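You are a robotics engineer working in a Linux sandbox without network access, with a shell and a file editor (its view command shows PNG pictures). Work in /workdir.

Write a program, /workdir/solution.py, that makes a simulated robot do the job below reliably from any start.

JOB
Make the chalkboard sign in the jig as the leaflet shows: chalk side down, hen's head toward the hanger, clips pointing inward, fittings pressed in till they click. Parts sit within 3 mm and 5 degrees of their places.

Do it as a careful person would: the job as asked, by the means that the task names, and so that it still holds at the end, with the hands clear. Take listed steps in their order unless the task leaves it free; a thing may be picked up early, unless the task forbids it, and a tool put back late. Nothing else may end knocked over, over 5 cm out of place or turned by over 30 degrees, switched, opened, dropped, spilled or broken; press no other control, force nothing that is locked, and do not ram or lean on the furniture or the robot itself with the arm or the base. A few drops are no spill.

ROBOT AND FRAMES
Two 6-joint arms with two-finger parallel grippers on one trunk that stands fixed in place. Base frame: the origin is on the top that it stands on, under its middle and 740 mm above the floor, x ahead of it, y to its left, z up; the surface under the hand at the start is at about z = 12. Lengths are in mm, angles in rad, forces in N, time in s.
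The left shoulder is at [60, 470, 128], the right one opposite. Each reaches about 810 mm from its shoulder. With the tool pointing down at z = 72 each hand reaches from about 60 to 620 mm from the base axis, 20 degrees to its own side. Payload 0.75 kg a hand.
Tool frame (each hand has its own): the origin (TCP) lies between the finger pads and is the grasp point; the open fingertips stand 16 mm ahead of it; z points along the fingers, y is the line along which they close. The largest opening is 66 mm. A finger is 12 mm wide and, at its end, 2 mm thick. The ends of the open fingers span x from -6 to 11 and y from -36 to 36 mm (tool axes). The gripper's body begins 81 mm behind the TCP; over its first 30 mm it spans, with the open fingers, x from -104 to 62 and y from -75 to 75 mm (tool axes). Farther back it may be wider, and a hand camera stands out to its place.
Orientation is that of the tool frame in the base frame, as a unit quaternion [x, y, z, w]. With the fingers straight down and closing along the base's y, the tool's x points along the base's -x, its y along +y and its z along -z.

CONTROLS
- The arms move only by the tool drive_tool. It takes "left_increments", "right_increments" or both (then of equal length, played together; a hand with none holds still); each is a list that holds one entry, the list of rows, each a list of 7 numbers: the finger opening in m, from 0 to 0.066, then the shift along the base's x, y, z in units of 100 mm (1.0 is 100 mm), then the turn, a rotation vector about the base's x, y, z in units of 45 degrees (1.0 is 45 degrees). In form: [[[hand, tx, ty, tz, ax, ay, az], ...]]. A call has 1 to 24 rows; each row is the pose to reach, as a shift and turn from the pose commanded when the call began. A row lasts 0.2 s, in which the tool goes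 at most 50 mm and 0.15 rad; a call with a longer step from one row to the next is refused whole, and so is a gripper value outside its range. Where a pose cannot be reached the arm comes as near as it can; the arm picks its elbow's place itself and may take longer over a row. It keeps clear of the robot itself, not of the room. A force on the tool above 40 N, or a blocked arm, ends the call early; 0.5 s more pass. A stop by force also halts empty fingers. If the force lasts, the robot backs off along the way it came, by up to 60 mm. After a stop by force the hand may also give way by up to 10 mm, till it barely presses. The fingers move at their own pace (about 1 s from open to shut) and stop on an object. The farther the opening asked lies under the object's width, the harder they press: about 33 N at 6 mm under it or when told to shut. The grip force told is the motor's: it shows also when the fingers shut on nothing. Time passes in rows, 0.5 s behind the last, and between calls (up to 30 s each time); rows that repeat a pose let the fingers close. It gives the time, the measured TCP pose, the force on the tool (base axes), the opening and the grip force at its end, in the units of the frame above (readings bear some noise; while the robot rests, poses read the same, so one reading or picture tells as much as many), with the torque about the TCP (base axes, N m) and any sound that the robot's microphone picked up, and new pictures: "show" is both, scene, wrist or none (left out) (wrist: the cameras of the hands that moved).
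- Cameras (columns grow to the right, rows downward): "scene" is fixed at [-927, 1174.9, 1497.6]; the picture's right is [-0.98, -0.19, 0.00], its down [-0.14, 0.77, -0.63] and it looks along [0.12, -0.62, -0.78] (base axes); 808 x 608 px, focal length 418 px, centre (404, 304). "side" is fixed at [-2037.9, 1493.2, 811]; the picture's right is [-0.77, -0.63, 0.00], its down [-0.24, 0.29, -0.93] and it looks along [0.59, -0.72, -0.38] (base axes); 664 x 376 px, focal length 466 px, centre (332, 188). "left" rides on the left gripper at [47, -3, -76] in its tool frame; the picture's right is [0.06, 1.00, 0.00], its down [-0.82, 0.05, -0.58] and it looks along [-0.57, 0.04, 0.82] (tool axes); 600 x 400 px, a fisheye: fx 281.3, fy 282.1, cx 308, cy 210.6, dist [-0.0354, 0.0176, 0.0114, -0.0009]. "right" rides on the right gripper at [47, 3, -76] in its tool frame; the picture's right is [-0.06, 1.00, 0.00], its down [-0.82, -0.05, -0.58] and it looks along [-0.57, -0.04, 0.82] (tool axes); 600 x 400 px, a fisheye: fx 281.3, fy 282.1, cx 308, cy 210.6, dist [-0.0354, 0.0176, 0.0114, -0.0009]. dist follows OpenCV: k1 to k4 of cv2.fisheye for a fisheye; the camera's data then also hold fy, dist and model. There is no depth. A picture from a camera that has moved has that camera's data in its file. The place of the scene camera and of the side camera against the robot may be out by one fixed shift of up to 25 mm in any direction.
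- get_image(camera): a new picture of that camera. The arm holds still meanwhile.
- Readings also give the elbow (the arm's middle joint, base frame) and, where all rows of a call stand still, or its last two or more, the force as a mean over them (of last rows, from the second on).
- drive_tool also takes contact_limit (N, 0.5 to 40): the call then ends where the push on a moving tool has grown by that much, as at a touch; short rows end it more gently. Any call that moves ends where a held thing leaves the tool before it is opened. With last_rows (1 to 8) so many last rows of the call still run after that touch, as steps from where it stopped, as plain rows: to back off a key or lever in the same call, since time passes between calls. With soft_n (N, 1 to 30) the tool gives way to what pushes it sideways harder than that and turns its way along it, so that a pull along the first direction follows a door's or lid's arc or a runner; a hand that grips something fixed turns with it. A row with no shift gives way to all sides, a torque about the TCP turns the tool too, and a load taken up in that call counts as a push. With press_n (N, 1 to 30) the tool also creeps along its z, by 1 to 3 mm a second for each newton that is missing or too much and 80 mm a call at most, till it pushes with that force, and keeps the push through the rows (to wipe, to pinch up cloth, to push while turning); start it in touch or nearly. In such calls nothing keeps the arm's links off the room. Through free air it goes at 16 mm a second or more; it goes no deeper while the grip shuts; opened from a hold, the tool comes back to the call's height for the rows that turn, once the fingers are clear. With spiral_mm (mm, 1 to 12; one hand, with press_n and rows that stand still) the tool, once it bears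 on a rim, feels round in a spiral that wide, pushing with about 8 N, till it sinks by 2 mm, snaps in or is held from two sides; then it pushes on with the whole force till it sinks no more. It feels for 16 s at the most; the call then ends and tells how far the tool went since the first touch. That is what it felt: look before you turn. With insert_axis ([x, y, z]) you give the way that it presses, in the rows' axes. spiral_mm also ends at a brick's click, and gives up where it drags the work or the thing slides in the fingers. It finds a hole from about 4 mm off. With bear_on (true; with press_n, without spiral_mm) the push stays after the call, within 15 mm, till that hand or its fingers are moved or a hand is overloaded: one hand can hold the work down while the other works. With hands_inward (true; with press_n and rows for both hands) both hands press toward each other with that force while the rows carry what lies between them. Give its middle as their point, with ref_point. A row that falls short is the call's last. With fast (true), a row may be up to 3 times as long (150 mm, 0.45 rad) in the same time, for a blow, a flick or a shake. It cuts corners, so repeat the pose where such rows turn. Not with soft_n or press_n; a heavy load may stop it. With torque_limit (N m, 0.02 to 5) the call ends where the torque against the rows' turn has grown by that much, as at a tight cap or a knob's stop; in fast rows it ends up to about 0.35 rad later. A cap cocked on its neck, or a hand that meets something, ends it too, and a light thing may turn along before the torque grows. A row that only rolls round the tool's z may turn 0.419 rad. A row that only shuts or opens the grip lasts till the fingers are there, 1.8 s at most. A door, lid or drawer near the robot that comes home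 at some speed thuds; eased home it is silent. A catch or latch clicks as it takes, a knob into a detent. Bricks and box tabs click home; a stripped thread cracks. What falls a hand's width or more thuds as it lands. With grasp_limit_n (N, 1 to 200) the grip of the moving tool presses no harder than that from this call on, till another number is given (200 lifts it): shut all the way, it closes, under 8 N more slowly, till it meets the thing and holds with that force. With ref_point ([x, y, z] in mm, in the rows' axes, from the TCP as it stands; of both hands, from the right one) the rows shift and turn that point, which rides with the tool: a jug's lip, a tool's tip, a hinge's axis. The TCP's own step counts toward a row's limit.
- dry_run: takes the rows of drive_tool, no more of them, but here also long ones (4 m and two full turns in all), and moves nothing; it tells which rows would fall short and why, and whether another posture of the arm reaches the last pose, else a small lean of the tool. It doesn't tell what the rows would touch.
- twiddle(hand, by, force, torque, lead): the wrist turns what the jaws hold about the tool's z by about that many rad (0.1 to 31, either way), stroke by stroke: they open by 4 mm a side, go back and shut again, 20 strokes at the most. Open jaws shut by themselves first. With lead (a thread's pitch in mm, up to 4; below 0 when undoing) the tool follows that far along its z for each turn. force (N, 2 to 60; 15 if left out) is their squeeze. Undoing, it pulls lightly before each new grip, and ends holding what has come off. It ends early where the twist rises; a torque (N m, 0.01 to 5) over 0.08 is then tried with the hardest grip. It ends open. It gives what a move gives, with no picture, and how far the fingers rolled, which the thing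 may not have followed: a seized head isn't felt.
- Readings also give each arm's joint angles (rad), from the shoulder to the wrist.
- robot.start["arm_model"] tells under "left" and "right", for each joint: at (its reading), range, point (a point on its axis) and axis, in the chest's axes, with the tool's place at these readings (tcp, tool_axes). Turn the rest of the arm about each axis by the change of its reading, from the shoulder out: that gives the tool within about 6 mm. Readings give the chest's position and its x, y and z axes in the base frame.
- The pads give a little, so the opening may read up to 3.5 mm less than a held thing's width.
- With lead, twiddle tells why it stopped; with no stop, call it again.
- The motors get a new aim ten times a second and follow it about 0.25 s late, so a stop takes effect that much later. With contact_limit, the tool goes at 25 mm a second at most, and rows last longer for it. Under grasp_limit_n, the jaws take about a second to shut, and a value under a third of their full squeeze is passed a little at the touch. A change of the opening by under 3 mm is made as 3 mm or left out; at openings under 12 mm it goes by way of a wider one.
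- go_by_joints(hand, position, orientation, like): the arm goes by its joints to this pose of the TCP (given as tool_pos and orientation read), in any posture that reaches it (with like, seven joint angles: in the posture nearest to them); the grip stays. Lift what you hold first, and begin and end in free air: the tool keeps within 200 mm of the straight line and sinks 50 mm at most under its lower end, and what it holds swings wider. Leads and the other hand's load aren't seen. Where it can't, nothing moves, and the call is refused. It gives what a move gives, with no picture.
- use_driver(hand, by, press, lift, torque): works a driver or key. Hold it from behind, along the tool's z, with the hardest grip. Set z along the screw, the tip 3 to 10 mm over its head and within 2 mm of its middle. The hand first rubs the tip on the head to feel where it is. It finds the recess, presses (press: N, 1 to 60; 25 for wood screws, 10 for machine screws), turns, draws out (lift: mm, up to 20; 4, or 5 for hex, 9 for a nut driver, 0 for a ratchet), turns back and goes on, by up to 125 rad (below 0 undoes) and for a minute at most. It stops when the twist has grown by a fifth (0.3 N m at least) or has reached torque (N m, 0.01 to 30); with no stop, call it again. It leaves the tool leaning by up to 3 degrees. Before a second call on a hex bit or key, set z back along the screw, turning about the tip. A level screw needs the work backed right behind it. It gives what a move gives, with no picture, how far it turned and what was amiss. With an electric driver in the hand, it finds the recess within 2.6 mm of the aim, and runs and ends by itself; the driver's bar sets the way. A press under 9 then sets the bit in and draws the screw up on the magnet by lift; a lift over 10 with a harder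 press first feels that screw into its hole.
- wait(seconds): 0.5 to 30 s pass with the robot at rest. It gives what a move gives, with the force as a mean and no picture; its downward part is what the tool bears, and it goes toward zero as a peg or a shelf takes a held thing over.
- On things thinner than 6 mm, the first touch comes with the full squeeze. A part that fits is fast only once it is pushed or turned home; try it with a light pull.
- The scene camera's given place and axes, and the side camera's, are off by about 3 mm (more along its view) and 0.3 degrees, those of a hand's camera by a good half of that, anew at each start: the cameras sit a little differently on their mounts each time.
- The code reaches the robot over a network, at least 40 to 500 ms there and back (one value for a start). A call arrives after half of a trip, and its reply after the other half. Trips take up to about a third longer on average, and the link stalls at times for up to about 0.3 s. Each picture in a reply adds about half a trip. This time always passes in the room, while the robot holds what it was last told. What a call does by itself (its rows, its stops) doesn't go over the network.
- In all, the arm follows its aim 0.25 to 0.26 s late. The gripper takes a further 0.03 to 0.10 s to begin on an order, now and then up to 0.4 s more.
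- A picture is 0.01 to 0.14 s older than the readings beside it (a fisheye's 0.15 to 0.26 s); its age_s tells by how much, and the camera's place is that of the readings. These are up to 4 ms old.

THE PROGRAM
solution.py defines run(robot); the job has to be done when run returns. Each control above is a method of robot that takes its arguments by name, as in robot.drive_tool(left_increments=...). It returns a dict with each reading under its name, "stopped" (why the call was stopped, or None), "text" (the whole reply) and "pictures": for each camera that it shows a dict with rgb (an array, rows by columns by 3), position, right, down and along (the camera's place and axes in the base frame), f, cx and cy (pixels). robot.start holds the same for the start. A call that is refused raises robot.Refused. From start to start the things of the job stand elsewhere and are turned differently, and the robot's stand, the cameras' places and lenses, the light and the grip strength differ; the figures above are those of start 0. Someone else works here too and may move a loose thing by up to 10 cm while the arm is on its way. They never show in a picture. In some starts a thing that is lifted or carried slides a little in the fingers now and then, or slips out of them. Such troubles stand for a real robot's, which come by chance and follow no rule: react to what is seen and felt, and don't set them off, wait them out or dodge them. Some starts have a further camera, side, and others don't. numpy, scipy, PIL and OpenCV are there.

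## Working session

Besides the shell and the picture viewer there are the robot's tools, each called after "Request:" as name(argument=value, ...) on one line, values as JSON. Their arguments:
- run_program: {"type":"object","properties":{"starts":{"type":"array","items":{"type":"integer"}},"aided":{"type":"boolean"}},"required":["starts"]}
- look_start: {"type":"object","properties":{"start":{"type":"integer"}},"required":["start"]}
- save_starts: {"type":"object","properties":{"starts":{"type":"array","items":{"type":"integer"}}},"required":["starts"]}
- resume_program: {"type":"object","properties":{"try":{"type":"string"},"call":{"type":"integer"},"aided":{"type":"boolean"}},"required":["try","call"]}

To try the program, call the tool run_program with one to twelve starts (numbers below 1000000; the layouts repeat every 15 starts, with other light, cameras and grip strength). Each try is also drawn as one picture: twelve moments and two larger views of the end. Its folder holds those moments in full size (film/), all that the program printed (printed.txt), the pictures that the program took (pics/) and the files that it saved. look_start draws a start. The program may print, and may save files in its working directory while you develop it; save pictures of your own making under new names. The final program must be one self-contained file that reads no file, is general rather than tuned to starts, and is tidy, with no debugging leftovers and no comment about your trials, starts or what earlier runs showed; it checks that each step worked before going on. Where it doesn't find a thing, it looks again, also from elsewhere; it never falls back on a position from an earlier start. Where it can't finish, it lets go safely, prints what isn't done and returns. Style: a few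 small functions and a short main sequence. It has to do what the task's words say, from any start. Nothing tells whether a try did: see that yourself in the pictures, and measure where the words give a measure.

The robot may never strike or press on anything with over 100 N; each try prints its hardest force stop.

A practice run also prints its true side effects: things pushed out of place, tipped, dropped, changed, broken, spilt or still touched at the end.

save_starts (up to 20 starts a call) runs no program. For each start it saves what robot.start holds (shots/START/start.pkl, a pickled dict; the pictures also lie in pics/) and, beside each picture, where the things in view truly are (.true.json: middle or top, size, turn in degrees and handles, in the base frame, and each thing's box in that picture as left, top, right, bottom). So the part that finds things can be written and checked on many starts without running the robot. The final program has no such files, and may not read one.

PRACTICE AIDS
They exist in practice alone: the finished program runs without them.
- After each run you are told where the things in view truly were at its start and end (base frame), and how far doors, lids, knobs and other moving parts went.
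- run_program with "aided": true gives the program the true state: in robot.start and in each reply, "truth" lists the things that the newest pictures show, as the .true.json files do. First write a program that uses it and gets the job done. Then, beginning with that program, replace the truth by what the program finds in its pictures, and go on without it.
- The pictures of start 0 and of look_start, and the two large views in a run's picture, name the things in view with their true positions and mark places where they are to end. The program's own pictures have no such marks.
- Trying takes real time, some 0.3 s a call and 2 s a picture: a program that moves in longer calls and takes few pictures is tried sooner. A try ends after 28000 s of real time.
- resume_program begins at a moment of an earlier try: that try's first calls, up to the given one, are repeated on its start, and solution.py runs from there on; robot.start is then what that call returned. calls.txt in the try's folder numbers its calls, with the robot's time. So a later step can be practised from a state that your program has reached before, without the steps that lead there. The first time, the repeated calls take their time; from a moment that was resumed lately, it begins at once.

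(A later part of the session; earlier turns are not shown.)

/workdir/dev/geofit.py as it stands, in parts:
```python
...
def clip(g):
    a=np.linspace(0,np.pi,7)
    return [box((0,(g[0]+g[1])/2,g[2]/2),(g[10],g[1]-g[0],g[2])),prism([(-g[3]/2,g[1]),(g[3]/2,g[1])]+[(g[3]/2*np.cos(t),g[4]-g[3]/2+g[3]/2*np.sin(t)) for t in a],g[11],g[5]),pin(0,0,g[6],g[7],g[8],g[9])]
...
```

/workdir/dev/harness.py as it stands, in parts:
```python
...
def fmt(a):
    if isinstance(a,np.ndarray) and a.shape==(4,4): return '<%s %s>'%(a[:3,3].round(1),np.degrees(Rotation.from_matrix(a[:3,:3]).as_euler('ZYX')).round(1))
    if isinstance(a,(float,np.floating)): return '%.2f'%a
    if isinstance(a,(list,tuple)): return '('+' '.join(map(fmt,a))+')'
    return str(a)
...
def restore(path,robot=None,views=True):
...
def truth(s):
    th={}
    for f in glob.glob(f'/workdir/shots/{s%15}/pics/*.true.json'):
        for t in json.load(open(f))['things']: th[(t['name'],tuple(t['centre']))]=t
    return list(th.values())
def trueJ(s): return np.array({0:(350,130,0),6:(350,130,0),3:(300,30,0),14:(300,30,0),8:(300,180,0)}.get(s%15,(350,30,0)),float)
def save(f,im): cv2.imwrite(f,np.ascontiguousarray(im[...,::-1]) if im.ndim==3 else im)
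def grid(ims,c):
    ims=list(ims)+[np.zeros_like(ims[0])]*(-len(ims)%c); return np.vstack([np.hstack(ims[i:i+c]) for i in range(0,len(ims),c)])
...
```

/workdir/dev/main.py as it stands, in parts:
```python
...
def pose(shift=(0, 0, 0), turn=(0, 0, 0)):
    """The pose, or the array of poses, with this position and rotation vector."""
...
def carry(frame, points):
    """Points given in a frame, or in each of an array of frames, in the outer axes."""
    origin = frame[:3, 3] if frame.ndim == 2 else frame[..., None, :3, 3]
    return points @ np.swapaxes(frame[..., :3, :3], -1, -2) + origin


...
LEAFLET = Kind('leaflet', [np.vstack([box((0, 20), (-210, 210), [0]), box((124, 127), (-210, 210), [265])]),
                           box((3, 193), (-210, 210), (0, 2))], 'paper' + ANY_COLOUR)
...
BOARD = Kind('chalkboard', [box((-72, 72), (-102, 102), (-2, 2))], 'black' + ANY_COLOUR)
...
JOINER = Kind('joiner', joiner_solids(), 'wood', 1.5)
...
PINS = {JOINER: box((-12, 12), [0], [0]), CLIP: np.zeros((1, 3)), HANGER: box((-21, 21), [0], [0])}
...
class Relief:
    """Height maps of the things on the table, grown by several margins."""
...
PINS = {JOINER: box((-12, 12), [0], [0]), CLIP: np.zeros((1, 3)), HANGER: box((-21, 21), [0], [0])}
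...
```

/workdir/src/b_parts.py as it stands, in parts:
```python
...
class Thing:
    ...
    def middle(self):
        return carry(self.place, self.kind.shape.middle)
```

```bash
cd /workdir && cat src/h_grips.py src/i_handling.py; cat dev/harness.py dev/build.py dev/t14.py dev/show.sh; ls dev
```

```text
# ---------------------------------------------------------------- ways to hold a part

def rail_pinches():
    for along, tilt, side in product(range(-50, 51, 25), range(-40, 41, 5), (1, -1)):
        yield (along, 0, 13), side * Y, -Z, tilt, (0, 7), 37.8, abs(along) / 150


def fitting_pinches(middle, axis, width, cost):
    for tilt, side, aside, depth in product(range(0, 360, 5), (1, -1), (-2, 0, 2), (0.5, 2, 3.5, 5)):
        yield middle, side * axis, -Z, tilt, (aside, depth), width, cost + abs(aside) / 10 + (5 - depth) ** 2 / 12


def board_pinches():
    for along, tilt, end, side in product(range(-40, 41, 20), range(-50, 51, 10), (1, -1), (1, -1)):
        yield (along, -102 * end, 0), side * Z, end * Y, tilt, (0, 20), 4, abs(along) / 150 + abs(tilt) / 100


PINCHES = {LONG_RAIL: [rail_pinches()], SHORT_RAIL: [rail_pinches()], HANGER_RAIL: [rail_pinches()], BOARD: [board_pinches()],
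           JOINER: [fitting_pinches(5.5 * Z, X, 38, 0), fitting_pinches(5.5 * Z, Y, 13, 0.3), fitting_pinches(5.5 * Z, Z, 11, 1)],
           CLIP: [fitting_pinches(6.5 * Z, X, 14, 0), fitting_pinches(8.5 * Z, Y, 16, 0), fitting_pinches(1.5 * Z, Z, 23, 1)],
           HANGER: [fitting_pinches(5.5 * Z, X, 54, 0), fitting_pinches(9.7 * Z, Z, 3, 1),
                    *(fitting_pinches((x, 0, 5.5), Y, 12, 1) for x in (21, -21))]}


@cache
def grips(kind):
    """The tool's poses on a part, the part's width at each, and what speaks against each."""
    out = []
    for middle, axis, ahead, tilt, (aside, depth), width, cost in chain(*PINCHES[kind]):
        tool = pose(middle)
        tool[:3, :3] = np.c_[np.cross(axis, ahead), axis, ahead]
        tool = tool @ spin(Y, tilt * DEG) @ pose((aside, 0, depth) - FINGERTIP)
        fingers = finger_points(width + 5, np.arange(17, -8, -3)).reshape(-1, 3)
        if not kind.shape.holds(carry(tool, np.vstack([fingers + X, fingers - X]))).any():
            out.append((tool, width, cost))
    return [np.array(column) for column in zip(*out)]


def askew(tools, skew):
    return tools @ pose(FINGERTIP - 4 * norm(skew) * Z, skew) @ pose(-FINGERTIP)


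def slack(skew):
    """By how much the fingers stand wider than a part before they shut on it."""
    return 9 + 16 * norm(skew)


def awkwardness(arm, kind, place, skew, relief):
    """For each grip, how hard it is to take or to leave a part at a place; infinite where it can't be done."""
    tools, widths, _ = grips(kind)
    tools = askew(place @ tools, skew)
    lean = np.arccos(np.clip(-tools[:, 2, 2], -1, 1)) * (kind is not BOARD)
    cost = np.where(lean < 1.1, 0.5 * lean ** 2 + 1.5 * ramp(lean, 0.8, 1.1), np.inf)
    for width, poses in product(np.unique(widths), (tools, tools @ pose(-30 * Z), pose(25 * Z) @ tools)):
        chosen = np.flatnonzero(np.isfinite(cost) & (widths == width))
        joints, good = arm.reach(poses[chosen])
        cost[chosen[~good]] = np.inf
        room = arm.room(joints[good], relief, min(66, width + slack(skew)))
        cost[chosen[good]] += np.array([np.inf, 0.5, 0.1, 0])[room] + 0.25 * ramp(joints[good, 2], 1, 0.66)
    return cost


RESTS = {JOINER: [(0 * X, 0.2), (90 * X, 0), (-90 * X, 0)], HANGER: [(0 * X, 0.2), (90 * X, 0), (-90 * X, 0)],
         CLIP: [(90 * Y, 0), (-90 * Y, 0), (90 * X, 0.2)]}
SKEWS = box((0, 0.25, -0.25, 0.45, -0.45), [0], (0, 0.25, -0.25, 0.5, -0.5))


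def resting_places(cell, thing, relief):
    """Poses on the bare table in which a part can be left to be gripped anew, and what speaks against each."""
    free = cv2.distanceTransform(np.uint8((relief.over(TABLE[:, :, None], 0) == 0) & ON_TABLE), cv2.DIST_L2, 5) * CELL
    radii = np.array([norm(TABLE - arm.shoulder[:3, 3] * (1, 1, 0), axis=2) for arm in cell.arms])
    roomy = np.minimum(free, 75) - 0.5 * np.maximum(0, 150 - norm(TABLE, axis=2))
    out = []
    for merit in roomy - 0.5 * radii.max(0), *(roomy - 0.2 * abs(radii - 330) - 0.05 * abs(TABLE[..., 1])):
        spot = TABLE.reshape(-1, 3)[np.where((free > 40) & (TABLE[..., 0] < cell.jig[0, 3]), merit, -np.inf).argmax()]
        for (tilt, cost), turn in product(RESTS.get(thing.kind, [(0 * X, 0)]), range(0, 360, 30)):
            place = pose(spot, turn * DEG * Z) @ pose(turn=tilt * DEG)
            points = carry(place, thing.kind.shape.points)
            lift = -points[:, 2].min() * Z
            if relief.over(points + lift + 8 * Z, 2) > 0:
                out.append((pose(lift) @ place, cost))
    return out


def plan(cell, thing, goals):
    """The first move on the easiest way that brings a part to one of its goals.

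    Gives the arm, the grip, how the hand is turned askew of that grip in a tight spot, and the target."""
    tools, _, grip_costs = grips(thing.kind)
    relief, grip_costs = cell.relief(thing), np.tile(grip_costs, 2) + 1.5

    def costs(place, skew=SKEWS[0]):
        return np.concatenate([awkwardness(arm, thing.kind, place, skew, relief) for arm in cell.arms])

    starts, onward, targets = costs(thing.place)[None] + grip_costs, np.array([costs(goal) for goal in goals]), list(goals)
    totals = starts[:, None] + onward
    if totals.min() > 4.5 and thing.kind is not BOARD:
        places, risks = zip(*resting_places(cell, thing, relief))
        there, last = np.array([costs(place) for place in places]), onward
        for _ in range(3):
            onward = np.vstack([last, there + (risks + (there + grip_costs + onward.min(0)).min(1))[:, None]])
        if thing.kind in PINS:
            starts = np.array([costs(thing.place, skew) + grip_costs + 5 * norm(skew) for skew in SKEWS])
        targets, totals = targets + list(places), np.float32(starts)[:, None] + np.float32(onward)
        totals[1:, :len(goals)] = np.inf
    if np.isinf(totals.min()):
        raise Trouble(f'there is no way to grip the {thing.kind.name}')
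    skew, target, side, grip = np.unravel_index(totals.argmin(), totals.shape[:2] + (2, len(tools)))
    debug('plan', thing.kind.name, totals.min(), starts.min(), target, len(goals), side, grips(thing.kind)[1][grip], grips(thing.kind)[2][grip], 'lean', [np.degrees(np.arccos(-(p @ tools[grip])[2, 2])) for p in (thing.place, targets[target])], SKEWS[skew], targets[target])
    return cell.arms[side], grip, SKEWS[skew], targets[target]


# ---------------------------------------------------------------- picking up and putting down

def examine(cell, thing):
    """Looks closely at a fitting from two sides and corrects its pose."""
    views = []
    for _ in range(2):
        views.append(look_at(cell, thing.middle, views))
    place, share = recognise(thing.kind, thing.middle, views)
    debug('examine', thing.kind.name, place, share, view=views, things=[Thing(thing.kind, place)])
    if share < 0.3:
        raise Trouble(f'the {thing.kind.name} is not where it was')
    thing.place = place


def take(cell, arm, thing, grip):
    """Grips a part and lifts it."""
    tool, width = (column[grip] for column in grips(thing.kind)[:2])
    arm.opening = min(66, width + 30)
    cell.use(arm).travel(thing.place @ tool @ pose(-30 * Z))
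    view = arm.look()
    place, share, _ = fit(thing.kind, thing.place, [view], np.array([3, 3, 0.3, 0.005, 0.005, 0.05]))
    debug('take', gap(thing.place, place), share, view=view, things=[Thing(thing.kind, place)])
    if share < 0.25:
        raise Trouble(f'the {thing.kind.name} is not where it was')
    thing.place = place
    arm.opening = min(66, width + SLACK)
    back = -15 * (place @ tool)[:3, 2]
    arm.settle(pose(back) @ place @ tool, back, 1.5)
    arm.settle(place @ tool, back, 0.9)
    arm.grip(0)
    debug('gripped', arm.width, arm.read('gripper_force'), gap(arm.tool(), place @ tool))
    arm.load, arm.hold = thing, pose((inv(arm.tool()) @ place @ tool)[:3, 3] * (1, 0, 1)) @ inv(tool)
    arm.glide(pose(30 * Z) @ arm.tool(), 6)


def check_hold(arm):
    """Measures how the part sits between the fingers; gives the picture."""
    view = arm.look()
    view.camera = arm.camera
    hold, share, _ = fit(arm.load.kind, arm.hold, [view], np.array([1, 0.5, 1, 0.01, 0.03, 0.02]))
    view.camera, arm.load.place = arm.tool() @ arm.camera, arm.tool() @ hold
    debug('hold', gap(arm.hold, hold) / np.repeat([1, DEG], 3), share, view=view, things=[arm.load])
    arm.hold = hold
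    view.expect([arm.load])
    return view


def let_go(arm):
    arm.relax()
    arm.load.place, arm.load = arm.held, None
    arm.grip(min(66, arm.width + SLACK))
    arm.glide(arm.tool() @ pose(-30 * Z), 6)


def set_down(arm, place):
    arm.travel(arm.tool_for(pose(30 * Z) @ place))
    check_hold(arm)
    arm.settle(arm.tool_for(pose(12 * Z) @ place), within=3)
    arm.lower(place[2, 3])
    let_go(arm)


def fetch(cell, thing, goals):
    """Takes a part in a grip that suits one of its goals, setting it down and gripping it anew if need be."""
    for _ in range(5):
        if thing.kind in PINS:
            examine(cell, thing)
        arm, grip, target, last = plan(cell, thing, goals)
        take(cell, arm, thing, grip)
        if last:
            return arm, target
        set_down(arm, target)
    raise Trouble(f'no fit grip on the {thing.kind.name}')


def lay_rail(cell, arm, seat):
    arm.travel(arm.tool_for(pose(38 * Z) @ seat))
    check_hold(arm)
    back = 14 * Z - (0 if arm.load.kind is LONG_RAIL else 8) * seat[:3, 1]
    over = arm.tool_for(seat @ pose((0, 0.3, 15)))
    arm.settle(pose(back) @ over, back, 2)
    arm.settle(over, back)
    arm.lower(seat[2, 3] - 1.5)
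    debug('laid', gap(seat, arm.held) / np.repeat([1, DEG], 3), arm.read('contact_force'))
    let_go(arm)


PINS = {JOINER: box((-12, 12), [0], [0]), CLIP: np.zeros((1, 3)), HANGER: box((-21, 21), [0], [0])}


def vantage(arm, seat):
    """A pose over a seat from which the camera sees the holes past the fitting in the hand."""
    kind, shifts = arm.load.kind, box(range(-60, 11, 10), (-20, 0, 20), (-20, 0))
    tools = pose(32 * Z) @ arm.tool_for(seat) @ pose(shifts)
    rims = carry(seat, np.vstack([ring(x, y, 9, 0) for x, y, _ in PINS[kind]]))
    hand = Shape([carry(arm.hold, solid) for solid in kind.shape.solids] + list(finger_points(arm.width, (-30, 16))), 20)
    eye = arm.camera[:3, 3]
    hidden = [np.isfinite(hand.hit(eye, points - eye)).mean() for points in carry(inv(tools), rims)]
    joints, good = arm.reach(tools)
    room = arm.room(joints, arm.cell.relief(arm.load), arm.width, carry(arm.hold, kind.shape.points[::5]))
    return tools[np.argmin(norm(shifts, axis=1) / 500 + hidden + np.array([9, 0.5, 0.1, 0])[room * good])]


def over_holes(kind, seat, view):
    """The pose of a fitting that suits its holes as a picture shows them."""
    pins = carry(seat, PINS[kind])
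    holes, contrasts = map(np.array, zip(*(find_hole(view, pin) for pin in pins)))
    debug('holes', *(holes - pins), contrasts, 'pitch', norm(holes[0] - holes[-1]))
    seen = contrasts > 0.35
    if not seen.any():
        return seat
    turn = np.cross(unit(pins[-1] - pins[0]), unit(holes[-1] - holes[0])) * seen.all()
    return moved(seat, np.r_[(holes - pins)[seen].mean(0), 0.8 * turn])


def feed(arm, seat, aside):
    """Feeds a fitting's pins into their holes; tells whether they went in."""
    arm.travel(vantage(arm, seat))
    aim = pose(aside) @ over_holes(arm.load.kind, seat, check_hold(arm))
    debug('aim', aim)
    arm.settle(arm.tool_for(pose(16 * Z) @ aim))
    if arm.lower(seat[2, 3] + 4) < 1.8:
        return True
    arm.glide(pose(20 * Z) @ arm.tool())
    return False


def plug(cell, arm, seat):
    """Puts a fitting into its holes and presses it home."""
    if not any(feed(arm, seat, aside) for aside in (0 * X, 0 * X, *ring(0, 0, 1.2, 0, 4))):
        raise Trouble(f'the {arm.load.kind.name} does not go into its holes')
    cell.heard = ''
    for force in 8, 18, 26, 32:
        goal = seat.copy()
        goal[:3, 3] = np.minimum(arm.held[:3, 3] - Z, (np.inf, np.inf, seat[2, 3]))
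        arm.push(arm.tool_for(goal), force)
        debug(force, gap(seat, arm.held) / np.repeat([1, DEG], 3), arm.read('contact_force'), arm.width)
        if 'snap' in cell.heard and force > 20:
            break
    let_go(arm)


import sys, pickle, time, json, glob, os, copy
sys.path.insert(0,'/workdir/dev')
import numpy as np, cv2
cv2.setNumThreads(1)
import main as M
from main import *
np.set_printoptions(linewidth=220,suppress=True,precision=2)
PLAIN=('stops so far','left_','right_','chest','time','left joints','right joints')
def fmt(a):
    if isinstance(a,np.ndarray) and a.shape==(4,4): return '<%s %s>'%(a[:3,3].round(1),np.degrees(Rotation.from_matrix(a[:3,:3]).as_euler('ZYX')).round(1))
    if isinstance(a,(float,np.floating)): return '%.2f'%a
    if isinstance(a,(list,tuple)): return '('+' '.join(map(fmt,a))+')'
    return str(a)
class Rec:
    def __init__(s,robot):
        import warnings; warnings.simplefilter('ignore')
        s.r=robot; s.start=robot.start; s.Refused=robot.Refused; s.n=0; s.f=open('log.pkl','wb'); s.t=open('dbg.txt','w'); s.t0=time.time(); s.last=robot.start
        M.debug=s.debug
    def debug(s,*a,view=None,things=()):
        for v in ([] if view is None else view if isinstance(view,list) else [view]):
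            os.makedirs('dbg',exist_ok=True); save('dbg/%04d_%s.png'%(v.n,a[0]),draw(v,things,z=1.5))
            pickle.dump((v.arm.name,v.arm.errors,v.arm.grey,{k:x for k,x in v.__getstate__().items() if k!='arm'},list(things)),open('dbg/%04d_%s.pkl'%(v.n,a[0]),'wb'))
        s.t.write('[%d %.0fs/%.0f] '%(s.n,time.time()-s.t0,time.process_time())+' '.join(map(fmt,a))+'\n'); s.t.flush()
    def __getattr__(s,name):
        def call(**kw):
            s.n+=1
            r=getattr(s.r,name)(**kw)
            if 'time' in r: s.last=r
            rec={k:v for k,v in r.items() if k!='pictures'}; rec['call']=(name,kw); rec['n']=s.n
            pickle.dump(rec,s.f); s.f.flush()
            odd=[l for l in r['text'].split('\n') if not l.startswith(PLAIN)]
            if odd and name!='get_image': s.debug('NOTE',' | '.join(odd))
            if name=='get_image':
                for p in r['pictures'].values(): p['n']=s.n
            return r
        return call
_vi=M.View.__init__
def _init(self,arm,picture): _vi(self,arm,picture); self.raw=cv2.imencode('.png',picture['rgb'])[1]; self.n=picture.get('n')
M.View.__init__=_init
M.View.__getstate__=lambda v:{k:getattr(v,k) for k in('arm','opening','joints','camera','raw','n')}
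M.Lens.__getstate__=lambda v:{}
M.Cell.__getstate__=lambda c:{**c.__dict__,'robot':None,'readings':{k:v for k,v in c.readings.items() if k!='pictures'}}
def _kind(name): return next(v for v in vars(M).values() if isinstance(v,M.Kind) and v.name==name)
M.Kind.__reduce__=lambda k:(_kind,(k.name,))
PIC=dict(f=281.3,fy=282.1,cx=308.0,cy=210.6,dist=np.array([-0.0354,0.0176,0.0114,-0.0009]),rgb=np.zeros((400,600,3),np.uint8))
LENS=None
def revive(v):
    a=v.arm; keep=a.cell.readings; cam,q=v.camera,v.joints; T=a.shoulder@frames(q)[-1]; a.cell.readings={a.name+"_gripper_width":v.opening,a.name+"_tool_pos":T[:3,3],a.name+"_orientation":Rotation.from_matrix(T[:3,:3]).as_quat()}
    _vi(v,a,dict(rgb=cv2.imdecode(v.raw,-1))); a.cell.readings=keep; v.camera=cam; return v
def dump(name,cell,**extra): pickle.dump((cell,extra),open(name+'.pkl','wb'))
def restore(path,robot=None,views=True):
    global LENS
    cell,extra=pickle.load(open(path,'rb')); LENS=LENS or M.Lens(PIC)
    for a in cell.arms: a.lens=LENS; a.__dict__.setdefault('strain',0)
    if views:
        for v in cell.views: revive(v)
        for a in cell.arms:
            if not hasattr(a,'grey'): a.grey=table_grey([v for v in cell.views if v.arm is a])
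    if robot: cell.robot=robot; cell.readings=robot.start
    return cell,extra
def startno(): return int(os.getcwd().split('start')[-1].split('_')[0])
def truth(s):
    th={}
    for f in glob.glob(f'/workdir/shots/{s%15}/pics/*.true.json'):
        for t in json.load(open(f))['things']: th[(t['name'],tuple(t['centre']))]=t
    return list(th.values())
def trueJ(s): return np.array({0:(350,130,0),6:(350,130,0),3:(300,30,0),14:(300,30,0),8:(300,180,0)}.get(s%15,(350,30,0)),float)
def save(f,im): cv2.imwrite(f,np.ascontiguousarray(im[...,::-1]) if im.ndim==3 else im)
def grid(ims,c):
    ims=list(ims)+[np.zeros_like(ims[0])]*(-len(ims)%c); return np.vstack([np.hstack(ims[i:i+c]) for i in range(0,len(ims),c)])
def draw(v,things=(),z=1,at=None,half=50,gamma=.8,outline=False):
    A=np.array([[z,0,z/2-.5],[0,z,z/2-.5]],float); size=(int(600*z),int(400*z))
    if at is not None: c=v.project(at); A[:,2]=z*(half-c); size=(int(2*half*z),)*2
    im=cv2.warpAffine(cv2.imdecode(v.raw,-1),A,size,flags=cv2.INTER_CUBIC); im=(255*(im/255)**gamma).astype(np.uint8)
    for t in things:
        P,_,o=t.kind.shape.edges((inv(t.place)@v.camera)[:3,3])
        for u,oo in zip(v.project(carry(t.place,P))*z+A[:,2],o):
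            if oo or not outline: cv2.circle(im,(int(round(u[0])),int(round(u[1]))),0 if z<3 else 1,(0,255,255) if oo else (255,0,255),-1)
    return im
def furnish(cell,s):
    J=cell.jig; W=J@inv(pose(trueJ(s))); L=[t for t in truth(s) if t['name']=='leaflet' and abs(t['centre'][1])<400]
    cell.things=cell.things[:3]+[Thing(PLATE,J),Thing(BLOCKS,J),Thing(TRAY,J@pose((-40,-315,0))),Thing(STAND,J@pose((125,-315,0))),Thing(BOARD,J@pose((125,-315,78),Y*np.pi/2)),Thing(RACK,J@pose((-45,-625,0))),Thing(POST,J@pose((75,-680,0)))]
    if L: cell.things.append(Thing(LEAFLET,W@pose((*L[0]['centre'][:2],0),Z*(L[0]['yaw']+90)*DEG)@pose(-96.5*X)))
    else: cell.things+=[Thing(LEAFLET,J@pose((150,y,0))) for y in(-100,55)]
    cell.things+=[Thing(LEAFLET,J@pose((120,y,0))) for y in(-800,785)]
    return W
def loud(): M.debug=lambda *a:print('  ',*map(fmt,a))

def now(r,name=''):
    return [(t['name'],t['centre'],t['yaw'],t.get('tilt',0)) for t in r.get('truth',[]) if name in t['name']]
def logs(*spec):
    out=[]
    for f,n in spec:
        h=open(f'/workdir/runs/{f}/log.pkl','rb')
        while 1:
            try: r=pickle.load(h)
            except Exception: break
            if r['n']<=n: out.append(r)
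    return out
def told(r,h): return pose(r[h+'_tool_pos'],Rotation.from_quat(r[h+'_orientation']).as_rotvec())
def dbgview(cell,f):
    name,errors,grey,state,things=pickle.load(open(f,'rb')); v=M.View.__new__(M.View); v.__dict__.update(state)
    v.arm=cell.arms[name=='right']; v.arm.set_errors(errors); v.arm.grey=grey; return revive(v),things
import glob,re,sys
src=''.join(open(f).read() for f in sorted(glob.glob('/workdir/src/*.py'))).rstrip()+'\n'
open('/workdir/dev/main.py','w').write(src+"\n\ndef debug(*a, **k):\n    pass\n")
from harness import *
def run(s):
    cell,_=restore(f'runs/008_start{s}/f.pkl',views=False); out=[]; t0=time.time()
    L=[]; M.debug=lambda *a:L.append(a)
    for kind,seats in SEATS.items():
        seats=[cell.jig@x for x in seats]
        for t in [t for t in cell.things if t.kind is kind]:
            o=kind.name[:2]+'%d,%d'%tuple(t.place[:2,3])
            for k in range(4):
                goals=seats+([x@spin(Z,np.pi) for x in seats] if kind in(JOINER,HANGER) else [])
                if kind is BOARD: goals=[seats[0]@pose((0,98,0),-15*DEG*X)@pose(-102*Y)]
                try: arm,g,sk,target=plan(cell,t,goals)
                except Trouble: o+=' NONE'; target=goals[0]
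                else: o+=' %s%.1f[%d:%d>%d]%s'%(arm.name[0].upper(),L[-1][2],L[-1][7],*np.nan_to_num(L[-1][10]),'S' if sk.any() else '')
                t.place=target
                if any(target is x for x in goals): break
            if kind is BOARD: t.place=seats[0]
            seats=[x for x in seats if norm(gap(x,target)[:3])>1]
            if 'rail' not in kind.name or L[-1][2]>2.5: out.append(o)
    print(s,round(time.time()-t0),' | '.join(out),flush=True)
from multiprocessing import Pool
Pool(2).map(run,[int(x) for x in sys.argv[1:]] or (1,2,3,4,5,6,7,8,9,11,12,14),1)
#!/bin/bash
# usage: show.sh rundir pattern
grep -E "${2:-.}" /workdir/runs/$1/dbg.txt | sed -E -e 's/^\[([0-9]+) [^]]*\]/\1/' -e 's/  */ /g' -e 's/\[ /[/g' -e 's/ \]/]/g' -e 's/([0-9]\.[0-9])0\b/\1/g' -e 's/-?0\. /0 /g' | cut -c1-${3:-170}
__pycache__
base0.py
base1.py
build.py
cal0.py
calfit.py
fake.py
geo.py
geofit.py
harness.py
jigfit.py
kin.py
main.py
mont.py
ortho.py
shape.py
show.sh
t1.py
t10.py
t11.py
t12.py
t13.py
t14.py
t15.py
t16.py
t17.py
t18.py
t19.py
t2.py
t20.py
t21.py
t22.py
t23.py
t3.py
t4.py
t5.py
t6.py
t7.py
t8.py
t9.py
```

View /workdir/start0/pics/000_scene.png

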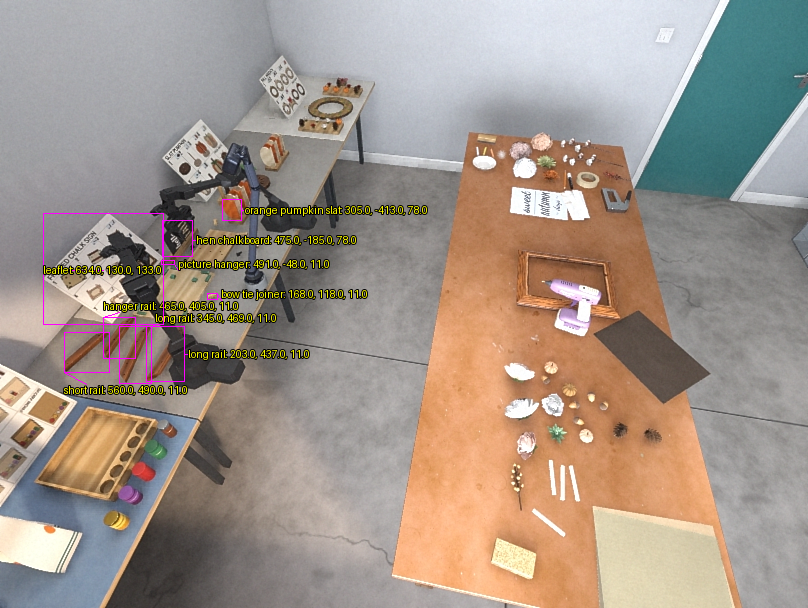

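```bash
cd /workdir && cat > dev/t24.py <<'EOF'
from harness import *
for s in (1,2,3,4,5,6,7,8,9,11,12,14):
    cell,_=restore(f'runs/008_start{s}/f.pkl',views=False)
    W=cell.jig@inv(pose(trueJ(s)))
    print('== start',s,fmt(cell.jig),[ (t.kind.name,t.place[:2,3].round()) for t in cell.things if t.kind in(LEAFLET,)])
    T=[t for t in truth(s) if any(k in t['name'] for k in('clip','joiner','hanger')) and 'rail' not in t['name'] and abs(t['centre'][1])<560]
    for t in cell.things:
        if t.kind in PINS:
            m=carry(inv(W),t.middle); n=min(T,key=lambda u:norm(np.array(u['centre'])-m))
            print('  ',t.kind.name,m.round(),'low %.1f'%carry(t.place,t.kind.shape.points)[:,2].min(),'axes z',t.place[2,:3].round(2),'|',n['name'],n['centre'])
EOF
python3 dev/t24.py
```

```text
== start 1 <[350.4  32.3   0. ] [0.4 0.  0. ]> [('leaflet', array([542.,  34.]))]
   joiner [ 433. -449.   11.] low -0.7 axes z [-0.07  0.02  1.  ] | bow tie joiner [433.0, -449.0, 11.0]
   joiner [ 600. -338.   10.] low -0.6 axes z [-0.   -0.02  1.  ] | bow tie joiner [599.0, -338.0, 11.0]
   joiner [184. -20.  10.] low -1.0 axes z [-0.01  0.01  1.  ] | bow tie joiner [184.0, -20.0, 11.0]
   joiner [ 429. -225.   10.] low -0.8 axes z [ 0.01 -0.11  0.99] | bow tie joiner [429.0, -226.0, 11.0]
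   hanger [ 423. -304.   14.] low 1.8 axes z [0.06 0.04 1.  ] | picture hanger [420.0, -304.0, 13.0]
   clip [ 108. -234.    6.] low -1.3 axes z [-1.    0.02 -0.02] | retaining clip [108.0, -235.0, 7.0]
   clip [ 109. -174.    7.] low -1.2 axes z [-1.    0.05 -0.01] | retaining clip [109.0, -174.0, 7.0]
   clip [ 276. -463.    7.] low 0.1 axes z [-1.   -0.02 -0.01] | retaining clip [276.0, -463.0, 7.0]
   clip [ 631. -238.    6.] low -1.3 axes z [-1.   -0.06 -0.04] | retaining clip [631.0, -239.0, 7.0]
== start 2 <[350.7  33.4   0. ] [0.3 0.  0. ]> [('leaflet', array([526.,  61.]))]
   joiner [ 195. -281.   10.] low -0.3 axes z [ 0.   -0.01  1.  ] | bow tie joiner [195.0, -282.0, 11.0]
   joiner [ 323. -423.   10.] low -0.9 axes z [0.02 0.05 1.  ] | bow tie joiner [322.0, -424.0, 11.0]
   joiner [121.  -9.   8.] low -3.1 axes z [-0.02 -0.02  1.  ] | bow tie joiner [122.0, -9.0, 11.0]
   joiner [ 409. -145.    9.] low 0.7 axes z [-0.01 -1.   -0.02] | bow tie joiner [409.0, -146.0, 9.0]
   hanger [ 484. -149.   10.] low -2.4 axes z [-0.03  0.17 -0.98] | picture hanger [484.0, -150.0, 11.0]
   clip [ 600. -182.    7.] low -0.4 axes z [-1.   -0.02 -0.03] | retaining clip [598.0, -183.0, 7.0]
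   clip [185. -43.   8.] low 1.3 axes z [-1.    0.    0.04] | retaining clip [184.0, -44.0, 7.0]
   clip [ 282. -136.    7.] low 0.3 axes z [ 1.   -0.06  0.  ] | retaining clip [282.0, -136.0, 7.0]
   clip [ 242. -449.   15.] low -1.1 axes z [-0.01  1.    0.02] | retaining clip [241.0, -449.0, 16.0]
== start 3 <[303.1  28.4   0. ] [-0.2  0.   0. ]> [('leaflet', array([477.,  37.]))]
   joiner [ 471. -324.   10.] low -0.4 axes z [ 0.   -0.09  1.  ] | bow tie joiner [472.0, -324.0, 11.0]
   joiner [ 340. -141.   14.] low 2.5 axes z [0.1  0.01 1.  ] | bow tie joiner [340.0, -142.0, 15.0]
   joiner [132. -20.   9.] low -1.3 axes z [-0.02  0.04  1.  ] | bow tie joiner [132.0, -20.0, 11.0]
   joiner [  90. -299.   10.] low -0.9 axes z [0.02 0.   1.  ] | bow tie joiner [90.0, -300.0, 11.0]
   hanger [  65. -208.   11.] low 0.2 axes z [0.01 0.01 1.  ] | picture hanger [64.0, -208.0, 11.0]
   clip [ 366. -365.    6.] low -1.6 axes z [-1.   -0.03 -0.01] | retaining clip [366.0, -365.0, 7.0]
   clip [ 562. -262.    6.] low -0.9 axes z [-1.    0.01 -0.  ] | retaining clip [562.0, -263.0, 7.0]
   clip [ 155. -351.    4.] low -3.5 axes z [-1.   -0.06 -0.04] | retaining clip [155.0, -350.0, 7.0]
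   clip [ 490. -203.    6.] low -1.1 axes z [-1.   -0.01 -0.  ] | retaining clip [490.0, -202.0, 7.0]
== start 4 <[351.8  25.    0. ] [-0.6  0.   0. ]> [('leaflet', array([523.,  35.]))]
   joiner [ 92. -85.  10.] low -0.8 axes z [0.01 0.03 1.  ] | bow tie joiner [92.0, -86.0, 11.0]
   joiner [  80. -208.   10.] low -0.3 axes z [0.   0.07 1.  ] | bow tie joiner [81.0, -209.0, 11.0]
   joiner [ 407. -135.   10.] low -0.5 axes z [ 0.01 -0.03  1.  ] | bow tie joiner [407.0, -135.0, 11.0]
   joiner [ 183. -161.    8.] low -3.3 axes z [-0.04  0.05 -1.  ] | bow tie joiner [183.0, -161.0, 11.0]
   hanger [112. -11.  11.] low 0.3 axes z [ 0.01 -0.02  1.  ] | picture hanger [111.0, -11.0, 11.0]
   clip [ 100. -270.    6.] low -0.5 axes z [-1.   -0.06  0.05] | retaining clip [100.0, -271.0, 7.0]
   clip [ 541. -338.    7.] low -0.8 axes z [-1.    0.03  0.06] | retaining clip [542.0, -338.0, 7.0]
   clip [ 345. -132.    8.] low 0.3 axes z [-1.    0.04  0.04] | retaining clip [345.0, -132.0, 7.0]
   clip [ 666. -216.    5.] low -2.1 axes z [-1.    0.   -0.02] | retaining clip [665.0, -217.0, 7.0]
== start 5 <[347.3  30.2   0. ] [-0.1  0.   0. ]> [('leaflet', array([529.,  30.]))]
   joiner [116.  10.   9.] low -1.5 axes z [-0.01 -0.    1.  ] | bow tie joiner [116.0, 10.0, 11.0]
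   joiner [206.  62.  10.] low -0.2 axes z [ 0.01 -0.01  1.  ] | bow tie joiner [205.0, 62.0, 11.0]
   joiner [503.   8.   8.] low -0.8 axes z [ 0.   -1.    0.04] | bow tie joiner [502.0, 7.0, 9.0]
   joiner [ 552. -240.    9.] low -1.2 axes z [-0.01  0.04  1.  ] | bow tie joiner [551.0, -240.0, 11.0]
   hanger [ 209. -425.   11.] low -0.8 axes z [ 0.05 -0.13  0.99] | picture hanger [209.0, -425.0, 11.0]
   clip [ 180. -106.    5.] low -2.0 axes z [-1.   -0.06  0.04] | retaining clip [179.0, -106.0, 7.0]
   clip [ 410. -461.    6.] low -2.2 axes z [-1.    0.01 -0.09] | retaining clip [409.0, -461.0, 7.0]
   clip [ 444. -221.    7.] low -0.8 axes z [-0.42 -0.38  0.82] | retaining clip [444.0, -221.0, 8.0]
   clip [124. -92.   6.] low -1.8 axes z [-1.   -0.   -0.09] | retaining clip [179.0, -106.0, 7.0]
== start 6 <[354.3 125.4   0. ] [-0.5  0.   0. ]> [('leaflet', array([509., 141.]))]
   joiner [ 418. -222.    9.] low -1.9 axes z [-0.    0.03  1.  ] | bow tie joiner [418.0, -223.0, 11.0]
   joiner [ 345. -329.    8.] low 1.0 axes z [-0.01 -0.85  0.53] | bow tie joiner [346.0, -330.0, 7.0]
   joiner [121.  23.  11.] low -0.4 axes z [-0.04 -0.01  1.  ] | bow tie joiner [119.0, 22.0, 11.0]
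   joiner [ 424. -134.   10.] low -0.9 axes z [-0.    0.04  1.  ] | bow tie joiner [424.0, -135.0, 11.0]
   hanger [ 608. -189.   10.] low -1.0 axes z [ 0.01 -0.03  1.  ] | picture hanger [608.0, -189.0, 11.0]
   clip [ 112. -221.    8.] low 0.4 axes z [-1.    0.03  0.04] | retaining clip [112.0, -221.0, 7.0]
   clip [ 136. -324.    8.] low -0.3 axes z [-1.    0.06  0.05] | retaining clip [136.0, -324.0, 7.0]
   clip [  64. -183.    7.] low -1.3 axes z [-0.99  0.02 -0.13] | retaining clip [64.0, -183.0, 7.0]
   clip [ 543. -100.    7.] low -1.1 axes z [-1.   -0.   -0.07] | retaining clip [544.0, -100.0, 7.0]
== start 7 <[348.8  29.7   0. ] [0.1 0.  0. ]> [('leaflet', array([541.,  30.]))]
   joiner [ 564. -221.   10.] low -0.5 axes z [-0.    0.02  1.  ] | bow tie joiner [564.0, -221.0, 11.0]
   joiner [ 202. -420.   10.] low -0.9 axes z [-0.01  0.04 -1.  ] | bow tie joiner [201.0, -422.0, 11.0]
   joiner [  59. -230.    9.] low -1.6 axes z [-0.01  0.    1.  ] | bow tie joiner [59.0, -231.0, 11.0]
   joiner [ 200. -165.    8.] low -1.5 axes z [-0.01 -0.99 -0.11] | bow tie joiner [200.0, -165.0, 9.0]
   hanger [ 425. -201.    9.] low -2.1 axes z [0.02 0.   1.  ] | picture hanger [424.0, -202.0, 11.0]
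   clip [ 538. -449.    5.] low -2.6 axes z [-1.    0.01 -0.03] | bow tie joiner [564.0, -221.0, 11.0]
   clip [189. -38.   5.] low -2.3 axes z [-1.   -0.02  0.04] | retaining clip [189.0, -38.0, 7.0]
   clip [ 526. -109.    7.] low -1.0 axes z [-1.    0.03 -0.  ] | retaining clip [526.0, -109.0, 7.0]
   clip [ 216. -452.    5.] low -2.5 axes z [-1.   -0.05 -0.02] | retaining clip [216.0, -453.0, 7.0]
== start 8 <[301.2 183.7   0. ] [0.5 0.  0. ]> [('leaflet', array([471., 108.]))]
   joiner [386. -24.  11.] low 0.5 axes z [-0.01 -0.05  1.  ] | bow tie joiner [386.0, -25.0, 11.0]
   joiner [156.  19.  14.] low 3.0 axes z [ 0.03 -0.09  1.  ] | bow tie joiner [154.0, 18.0, 11.0]
   joiner [  50. -113.   10.] low -1.3 axes z [-0.03  0.02  1.  ] | bow tie joiner [51.0, -115.0, 11.0]
   joiner [  64. -331.   11.] low -0.1 axes z [-0.01 -0.07  1.  ] | bow tie joiner [64.0, -331.0, 11.0]
   hanger [ 504. -247.   11.] low -0.3 axes z [-0.02  0.08  1.  ] | picture hanger [503.0, -247.0, 11.0]
   clip [ 421. -295.    7.] low -0.2 axes z [-1.   -0.03  0.03] | retaining clip [420.0, -296.0, 7.0]
   clip [ 380. -168.    7.] low -0.4 axes z [-1.    0.03  0.06] | retaining clip [380.0, -169.0, 7.0]
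   clip [122. 175.   4.] low -3.2 axes z [-1.    0.   -0.01] | retaining clip [122.0, 175.0, 7.0]
   clip [ 87. 123.   7.] low -0.5 axes z [-1.    0.02  0.03] | retaining clip [87.0, 124.0, 7.0]
== start 9 <[351.   29.2   0. ] [-0.2  0.   0. ]> [('leaflet', array([500.,  84.]))]
   joiner [ 212. -141.   13.] low 1.1 axes z [-0.07 -0.05  1.  ] | bow tie joiner [212.0, -141.0, 11.0]
   joiner [ 393. -426.   14.] low 1.3 axes z [-0.17  0.05  0.98] | bow tie joiner [392.0, -427.0, 13.0]
   joiner [ 191. -402.   11.] low 0.6 axes z [-0.01 -0.02  1.  ] | bow tie joiner [191.0, -402.0, 11.0]
   joiner [ 118. -280.   11.] low 0.5 axes z [-0.03 -0.01  1.  ] | bow tie joiner [118.0, -280.0, 11.0]
   hanger [ 270. -463.   13.] low 1.1 axes z [0.04 0.14 0.99] | picture hanger [270.0, -463.0, 11.0]
   clip [  32. -111.    7.] low -0.3 axes z [-0.98  0.01  0.21] | bow tie joiner [212.0, -141.0, 11.0]
   clip [ 413. -275.    6.] low -2.0 axes z [-1.    0.04 -0.01] | retaining clip [413.0, -275.0, 7.0]
   clip [ 455. -156.   12.] low -0.3 axes z [-0.08 -0.03 -1.  ] | retaining clip [455.0, -157.0, 12.0]
   clip [ 270. -129.   10.] low 0.5 axes z [-0.32 -0.17  0.93] | retaining clip [276.0, -141.0, 7.0]
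== start 11 <[347.6  31.3   0. ] [0.1 0.  0. ]> [('leaflet', array([514., -67.]))]
   joiner [ 480. -462.   10.] low -1.1 axes z [-0.01 -0.06  1.  ] | bow tie joiner [479.0, -462.0, 11.0]
   joiner [205. -26.  10.] low -0.9 axes z [-0.02  0.05  1.  ] | bow tie joiner [205.0, -27.0, 11.0]
   joiner [ 165. -275.   10.] low -1.0 axes z [-0.03 -0.03  1.  ] | bow tie joiner [165.0, -276.0, 11.0]
   joiner [ 304. -445.   10.] low -1.7 axes z [ 0.05 -0.04 -1.  ] | bow tie joiner [304.0, -445.0, 11.0]
   hanger [ 376. -284.   15.] low 3.7 axes z [0.03 0.   1.  ] | picture hanger [376.0, -285.0, 17.0]
   clip [ 446. -404.    7.] low 0.1 axes z [-1.    0.01  0.04] | retaining clip [446.0, -404.0, 7.0]
   clip [ 445. -159.    7.] low -0.2 axes z [-1.   -0.02  0.05] | retaining clip [445.0, -160.0, 7.0]
   clip [ 134. -337.    5.] low -1.8 axes z [-1.   -0.01  0.05] | retaining clip [133.0, -337.0, 7.0]
   clip [ 438. -196.   10.] low -1.3 axes z [ 0.04 -0.05 -1.  ] | retaining clip [439.0, -201.0, 7.0]
== start 12 <[350.1  32.6   0. ] [0.2 0.  0. ]> [('leaflet', array([540.,  33.]))]
   joiner [ 342. -141.   17.] low 3.8 axes z [ 0.2  -0.2   0.96] | bow tie joiner [342.0, -142.0, 15.0]
   joiner [ 270. -444.   10.] low -1.0 axes z [ 0.02 -0.04  1.  ] | bow tie joiner [270.0, -444.0, 11.0]
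   joiner [ 392. -505.   11.] low 0.4 axes z [-0.03  0.24  0.97] | bow tie joiner [393.0, -503.0, 11.0]
   joiner [ 424. -344.   12.] low 0.6 axes z [-0.05 -0.03  1.  ] | bow tie joiner [424.0, -344.0, 11.0]
   hanger [  71. -224.   11.] low 0.0 axes z [0.01 0.06 1.  ] | picture hanger [72.0, -225.0, 11.0]
   clip [ 423. -267.    6.] low -2.5 axes z [-1.    0.06 -0.02] | retaining clip [422.0, -267.0, 7.0]
   clip [ 561. -253.    6.] low -1.7 axes z [-1.   -0.09 -0.04] | retaining clip [560.0, -252.0, 7.0]
   clip [522. -11.   7.] low -2.6 axes z [-0.99  0.16  0.  ] | retaining clip [523.0, -11.0, 7.0]
   clip [140.  46.   5.] low -3.1 axes z [-1.    0.   -0.08] | retaining clip [140.0, 46.0, 7.0]
== start 14 <[309.1  26.1   0. ] [-0.2  0.   0. ]> [('leaflet', array([499.,  25.]))]
   joiner [  50. -230.   11.] low 0.4 axes z [-0.03 -0.07  1.  ] | bow tie joiner [50.0, -231.0, 11.0]
   joiner [ 373. -383.    8.] low -0.6 axes z [ 0.01  1.   -0.01] | bow tie joiner [373.0, -382.0, 9.0]
   joiner [ 602. -255.   10.] low -0.8 axes z [ 0.04 -0.05  1.  ] | bow tie joiner [601.0, -255.0, 11.0]
   joiner [154.  61.  12.] low 1.1 axes z [-0.03 -0.27  0.96] | bow tie joiner [156.0, 61.0, 11.0]
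   hanger [  10. -100.   12.] low 1.0 axes z [-0.    0.05  1.  ] | picture hanger [9.0, -99.0, 11.0]
   clip [457. -73.   7.] low 0.1 axes z [-1.   -0.06 -0.01] | retaining clip [457.0, -74.0, 7.0]
   clip [  72. -298.    6.] low -0.7 axes z [-1.   -0.05  0.06] | retaining clip [73.0, -300.0, 7.0]
   clip [ 432. -158.    4.] low -2.9 axes z [-1.   -0.   -0.02] | retaining clip [431.0, -159.0, 7.0]
   clip [ 484. -229.    8.] low -2.7 axes z [0.48 0.01 0.88] | retaining clip [482.0, -233.0, 7.0]
```

```bash
cd /workdir && cat > dev/t25.py <<'EOF'
from harness import *
cases=[(1,274,-455),(2,602,-169),(2,275,-133),(3,359,-364),(3,164,-350),(3,500,-202),(4,659,-230),(7,521,-115),(8,389,-169),(9,414,-267),(9,458,-164),(11,302,-443),(11,443,-165),(12,520,-15),(14,380,-386),(14,432,-163)]
ims=[]
for s,x,y in cases:
    cell,_=restore(f'runs/008_start{s}/f.pkl',views=False)
    t=min([t for t in cell.things if t.kind in PINS],key=lambda t:norm(t.place[:2,3]-(x,y)))
    th=[u for u in cell.things if (u.kind not in(BOARD,JOINER) or t.kind is JOINER)]
    R=Relief(th); c=np.rint(t.middle[:2]-R.CORNER).astype(int); h=70
    m=R.maps[0][c[0]-h:c[0]+h,c[1]-h:c[1]+h][::-1,::-1]
    im=cv2.resize(cv2.applyColorMap(np.uint8(np.clip(m*5,0,255)),cv2.COLORMAP_JET),None,fx=2,fy=2,interpolation=cv2.INTER_NEAREST)
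    cv2.putText(im,'s%d %s %d %d'%(s,t.kind.name,x,y),(3,14),0,.5,(255,255,255))
    ims.append(im[...,::-1])
save('v/a.png',grid(ims,4))
EOF
rm -f v/a.png; python3 dev/t25.py
```

```text
(no output)
```

View /workdir/v/a.png

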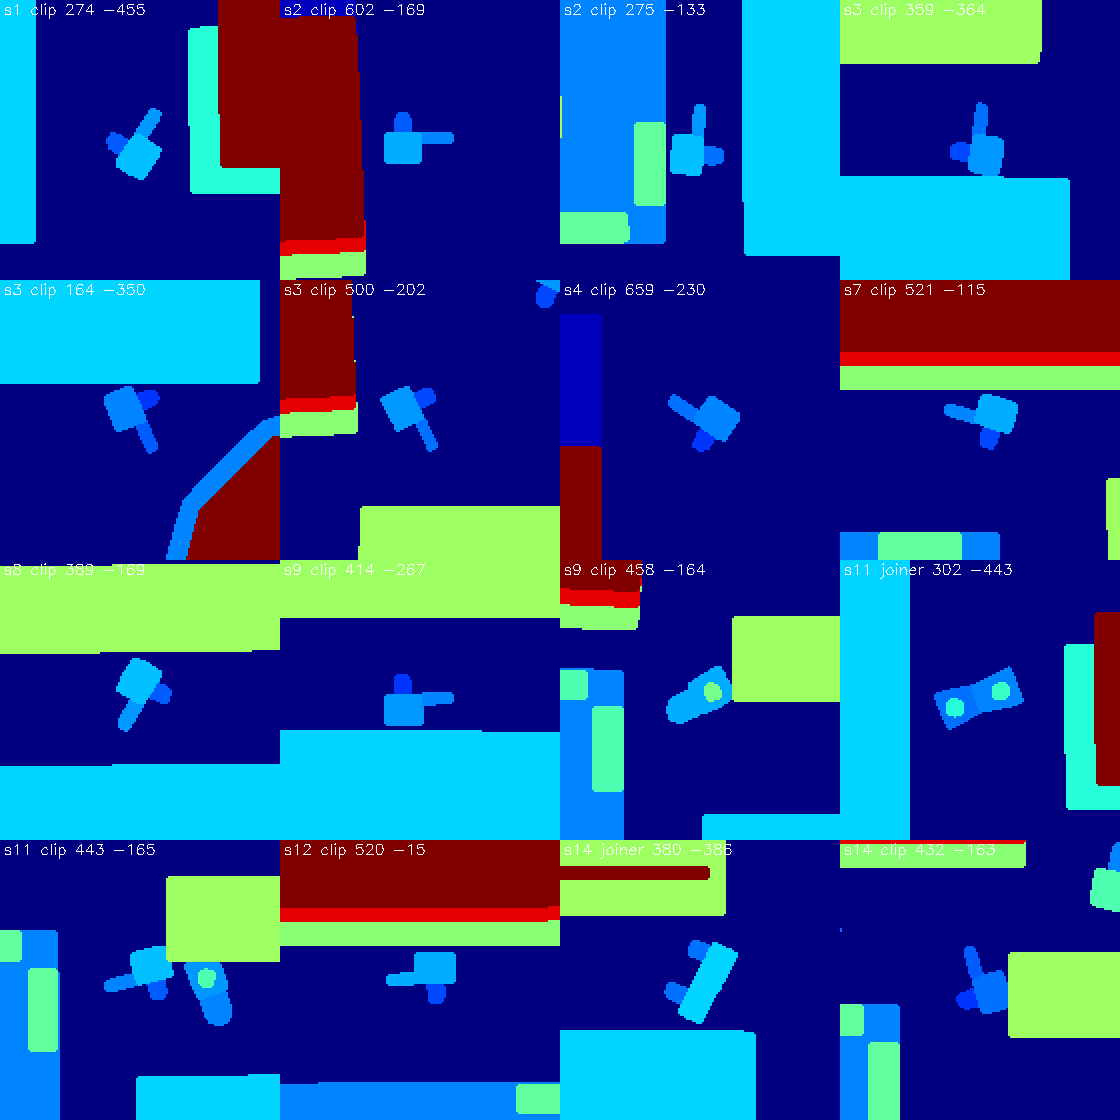

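```bash
cd /workdir && cat > dev/t26.py <<'EOF'
from harness import *
for s in range(15):
    for t in truth(s):
        if t['name']=='leaflet' and abs(t['centre'][1])<450: print(s,{k:v for k,v in t.items() if k not in('box','name')})
print([ (t['name'],t['centre'],t.get('size'),t['yaw']) for t in truth(1) if abs(t['centre'][1]+600)<160])
EOF
python3 dev/t26.py; ls runs/008_start2/ runs/008_start2/pics | head -40; ls runs | tr '\n' ' '
```

```text
0 {'centre': [634.0, 130.0, 133.0], 'size': [420.0, 193.0, 265.0], 'yaw': -90.0, 'tilt': 0, 'foot_top_z': [0.0, 265.0]}
2 {'centre': [619.0, 59.0, 133.0], 'size': [420.0, 193.0, 265.0], 'yaw': -88.0, 'tilt': 0, 'foot_top_z': [0.0, 265.0]}
3 {'centre': [566.0, 44.0, 133.0], 'size': [420.0, 193.0, 265.0], 'yaw': -87.0, 'tilt': 0, 'foot_top_z': [0.0, 265.0]}
4 {'centre': [615.0, 43.0, 133.0], 'size': [420.0, 193.0, 265.0], 'yaw': -90.0, 'tilt': 0, 'foot_top_z': [0.0, 265.0]}
6 {'centre': [599.0, 152.0, 133.0], 'size': [420.0, 193.0, 265.0], 'yaw': -87.0, 'tilt': 0, 'foot_top_z': [0.0, 265.0]}
7 {'centre': [634.0, 30.0, 133.0], 'size': [420.0, 193.0, 265.0], 'yaw': -90.0, 'tilt': 0, 'foot_top_z': [0.0, 265.0]}
9 {'centre': [593.0, 81.0, 133.0], 'size': [420.0, 193.0, 265.0], 'yaw': -92.0, 'tilt': 0, 'foot_top_z': [0.0, 265.0]}
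10 {'centre': [630.0, 14.0, 133.0], 'size': [420.0, 193.0, 265.0], 'yaw': -90.0, 'tilt': 0, 'foot_top_z': [0.0, 265.0]}
11 {'centre': [609.0, -67.0, 133.0], 'size': [420.0, 193.0, 265.0], 'yaw': -89.0, 'tilt': 0, 'foot_top_z': [0.0, 265.0]}
12 {'centre': [634.0, 30.0, 133.0], 'size': [420.0, 193.0, 265.0], 'yaw': -90.0, 'tilt': 0, 'foot_top_z': [0.0, 265.0]}
13 {'centre': [621.0, 62.0, 133.0], 'size': [420.0, 193.0, 265.0], 'yaw': -93.0, 'tilt': 0, 'foot_top_z': [0.0, 265.0]}
14 {'centre': [584.0, 30.0, 133.0], 'size': [420.0, 193.0, 265.0], 'yaw': -90.0, 'tilt': 0, 'foot_top_z': [0.0, 265.0]}
[('bow tie joiner', [433.0, -449.0, 11.0], [39.0, 39.0, 21.0], 129.0), ('retaining clip', [276.0, -463.0, 7.0], [14.0, 32.0, 23.0], -176.0), ('orange pumpkin slat', [305.0, -513.0, 78.0], [82.0, 6.0, 141.0], 0.0), ('cream pumpkin slat', [305.0, -554.0, 78.0], [82.0, 6.0, 141.0], 0.0)]
runs/008_start2/:
b.pkl
d.pkl
dbg.txt
e.pkl
f.pkl
log.pkl
pics
printed.txt
solution.py

runs/008_start2/pics:
000_left.json
000_left.png
000_right.json
000_right.png
000_scene.json
000_scene.png
000_side.json
000_side.png
004_left.json
004_left.png
006_left.json
006_left.png
008_left.json
008_left.png
011_left.json
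011_left.png
013_left.json
013_left.png
015_left.json
015_left.png
018_left.json
018_left.png
020_left.json
020_left.png
024_left.json
024_left.png
026_left.json
026_left.png
002_start0 003_start0 004_start0 004_start1 004_start8 005_start0 006_start0 007_start0 007_start3 007_start8 008_start1 008_start11 008_start12 008_start14 008_start2 008_start3 008_start4 008_start5 008_start6 008_start7 008_start8 008_start9 009_start0 010_start1 011_start1 012_start1 013_start1 014_start1 015_start1 016_start1 017_start1 018_start1 019_start1 020_start1 021_start1 022_start1 023_start1 024_start1 025_start1 026_start1 
```

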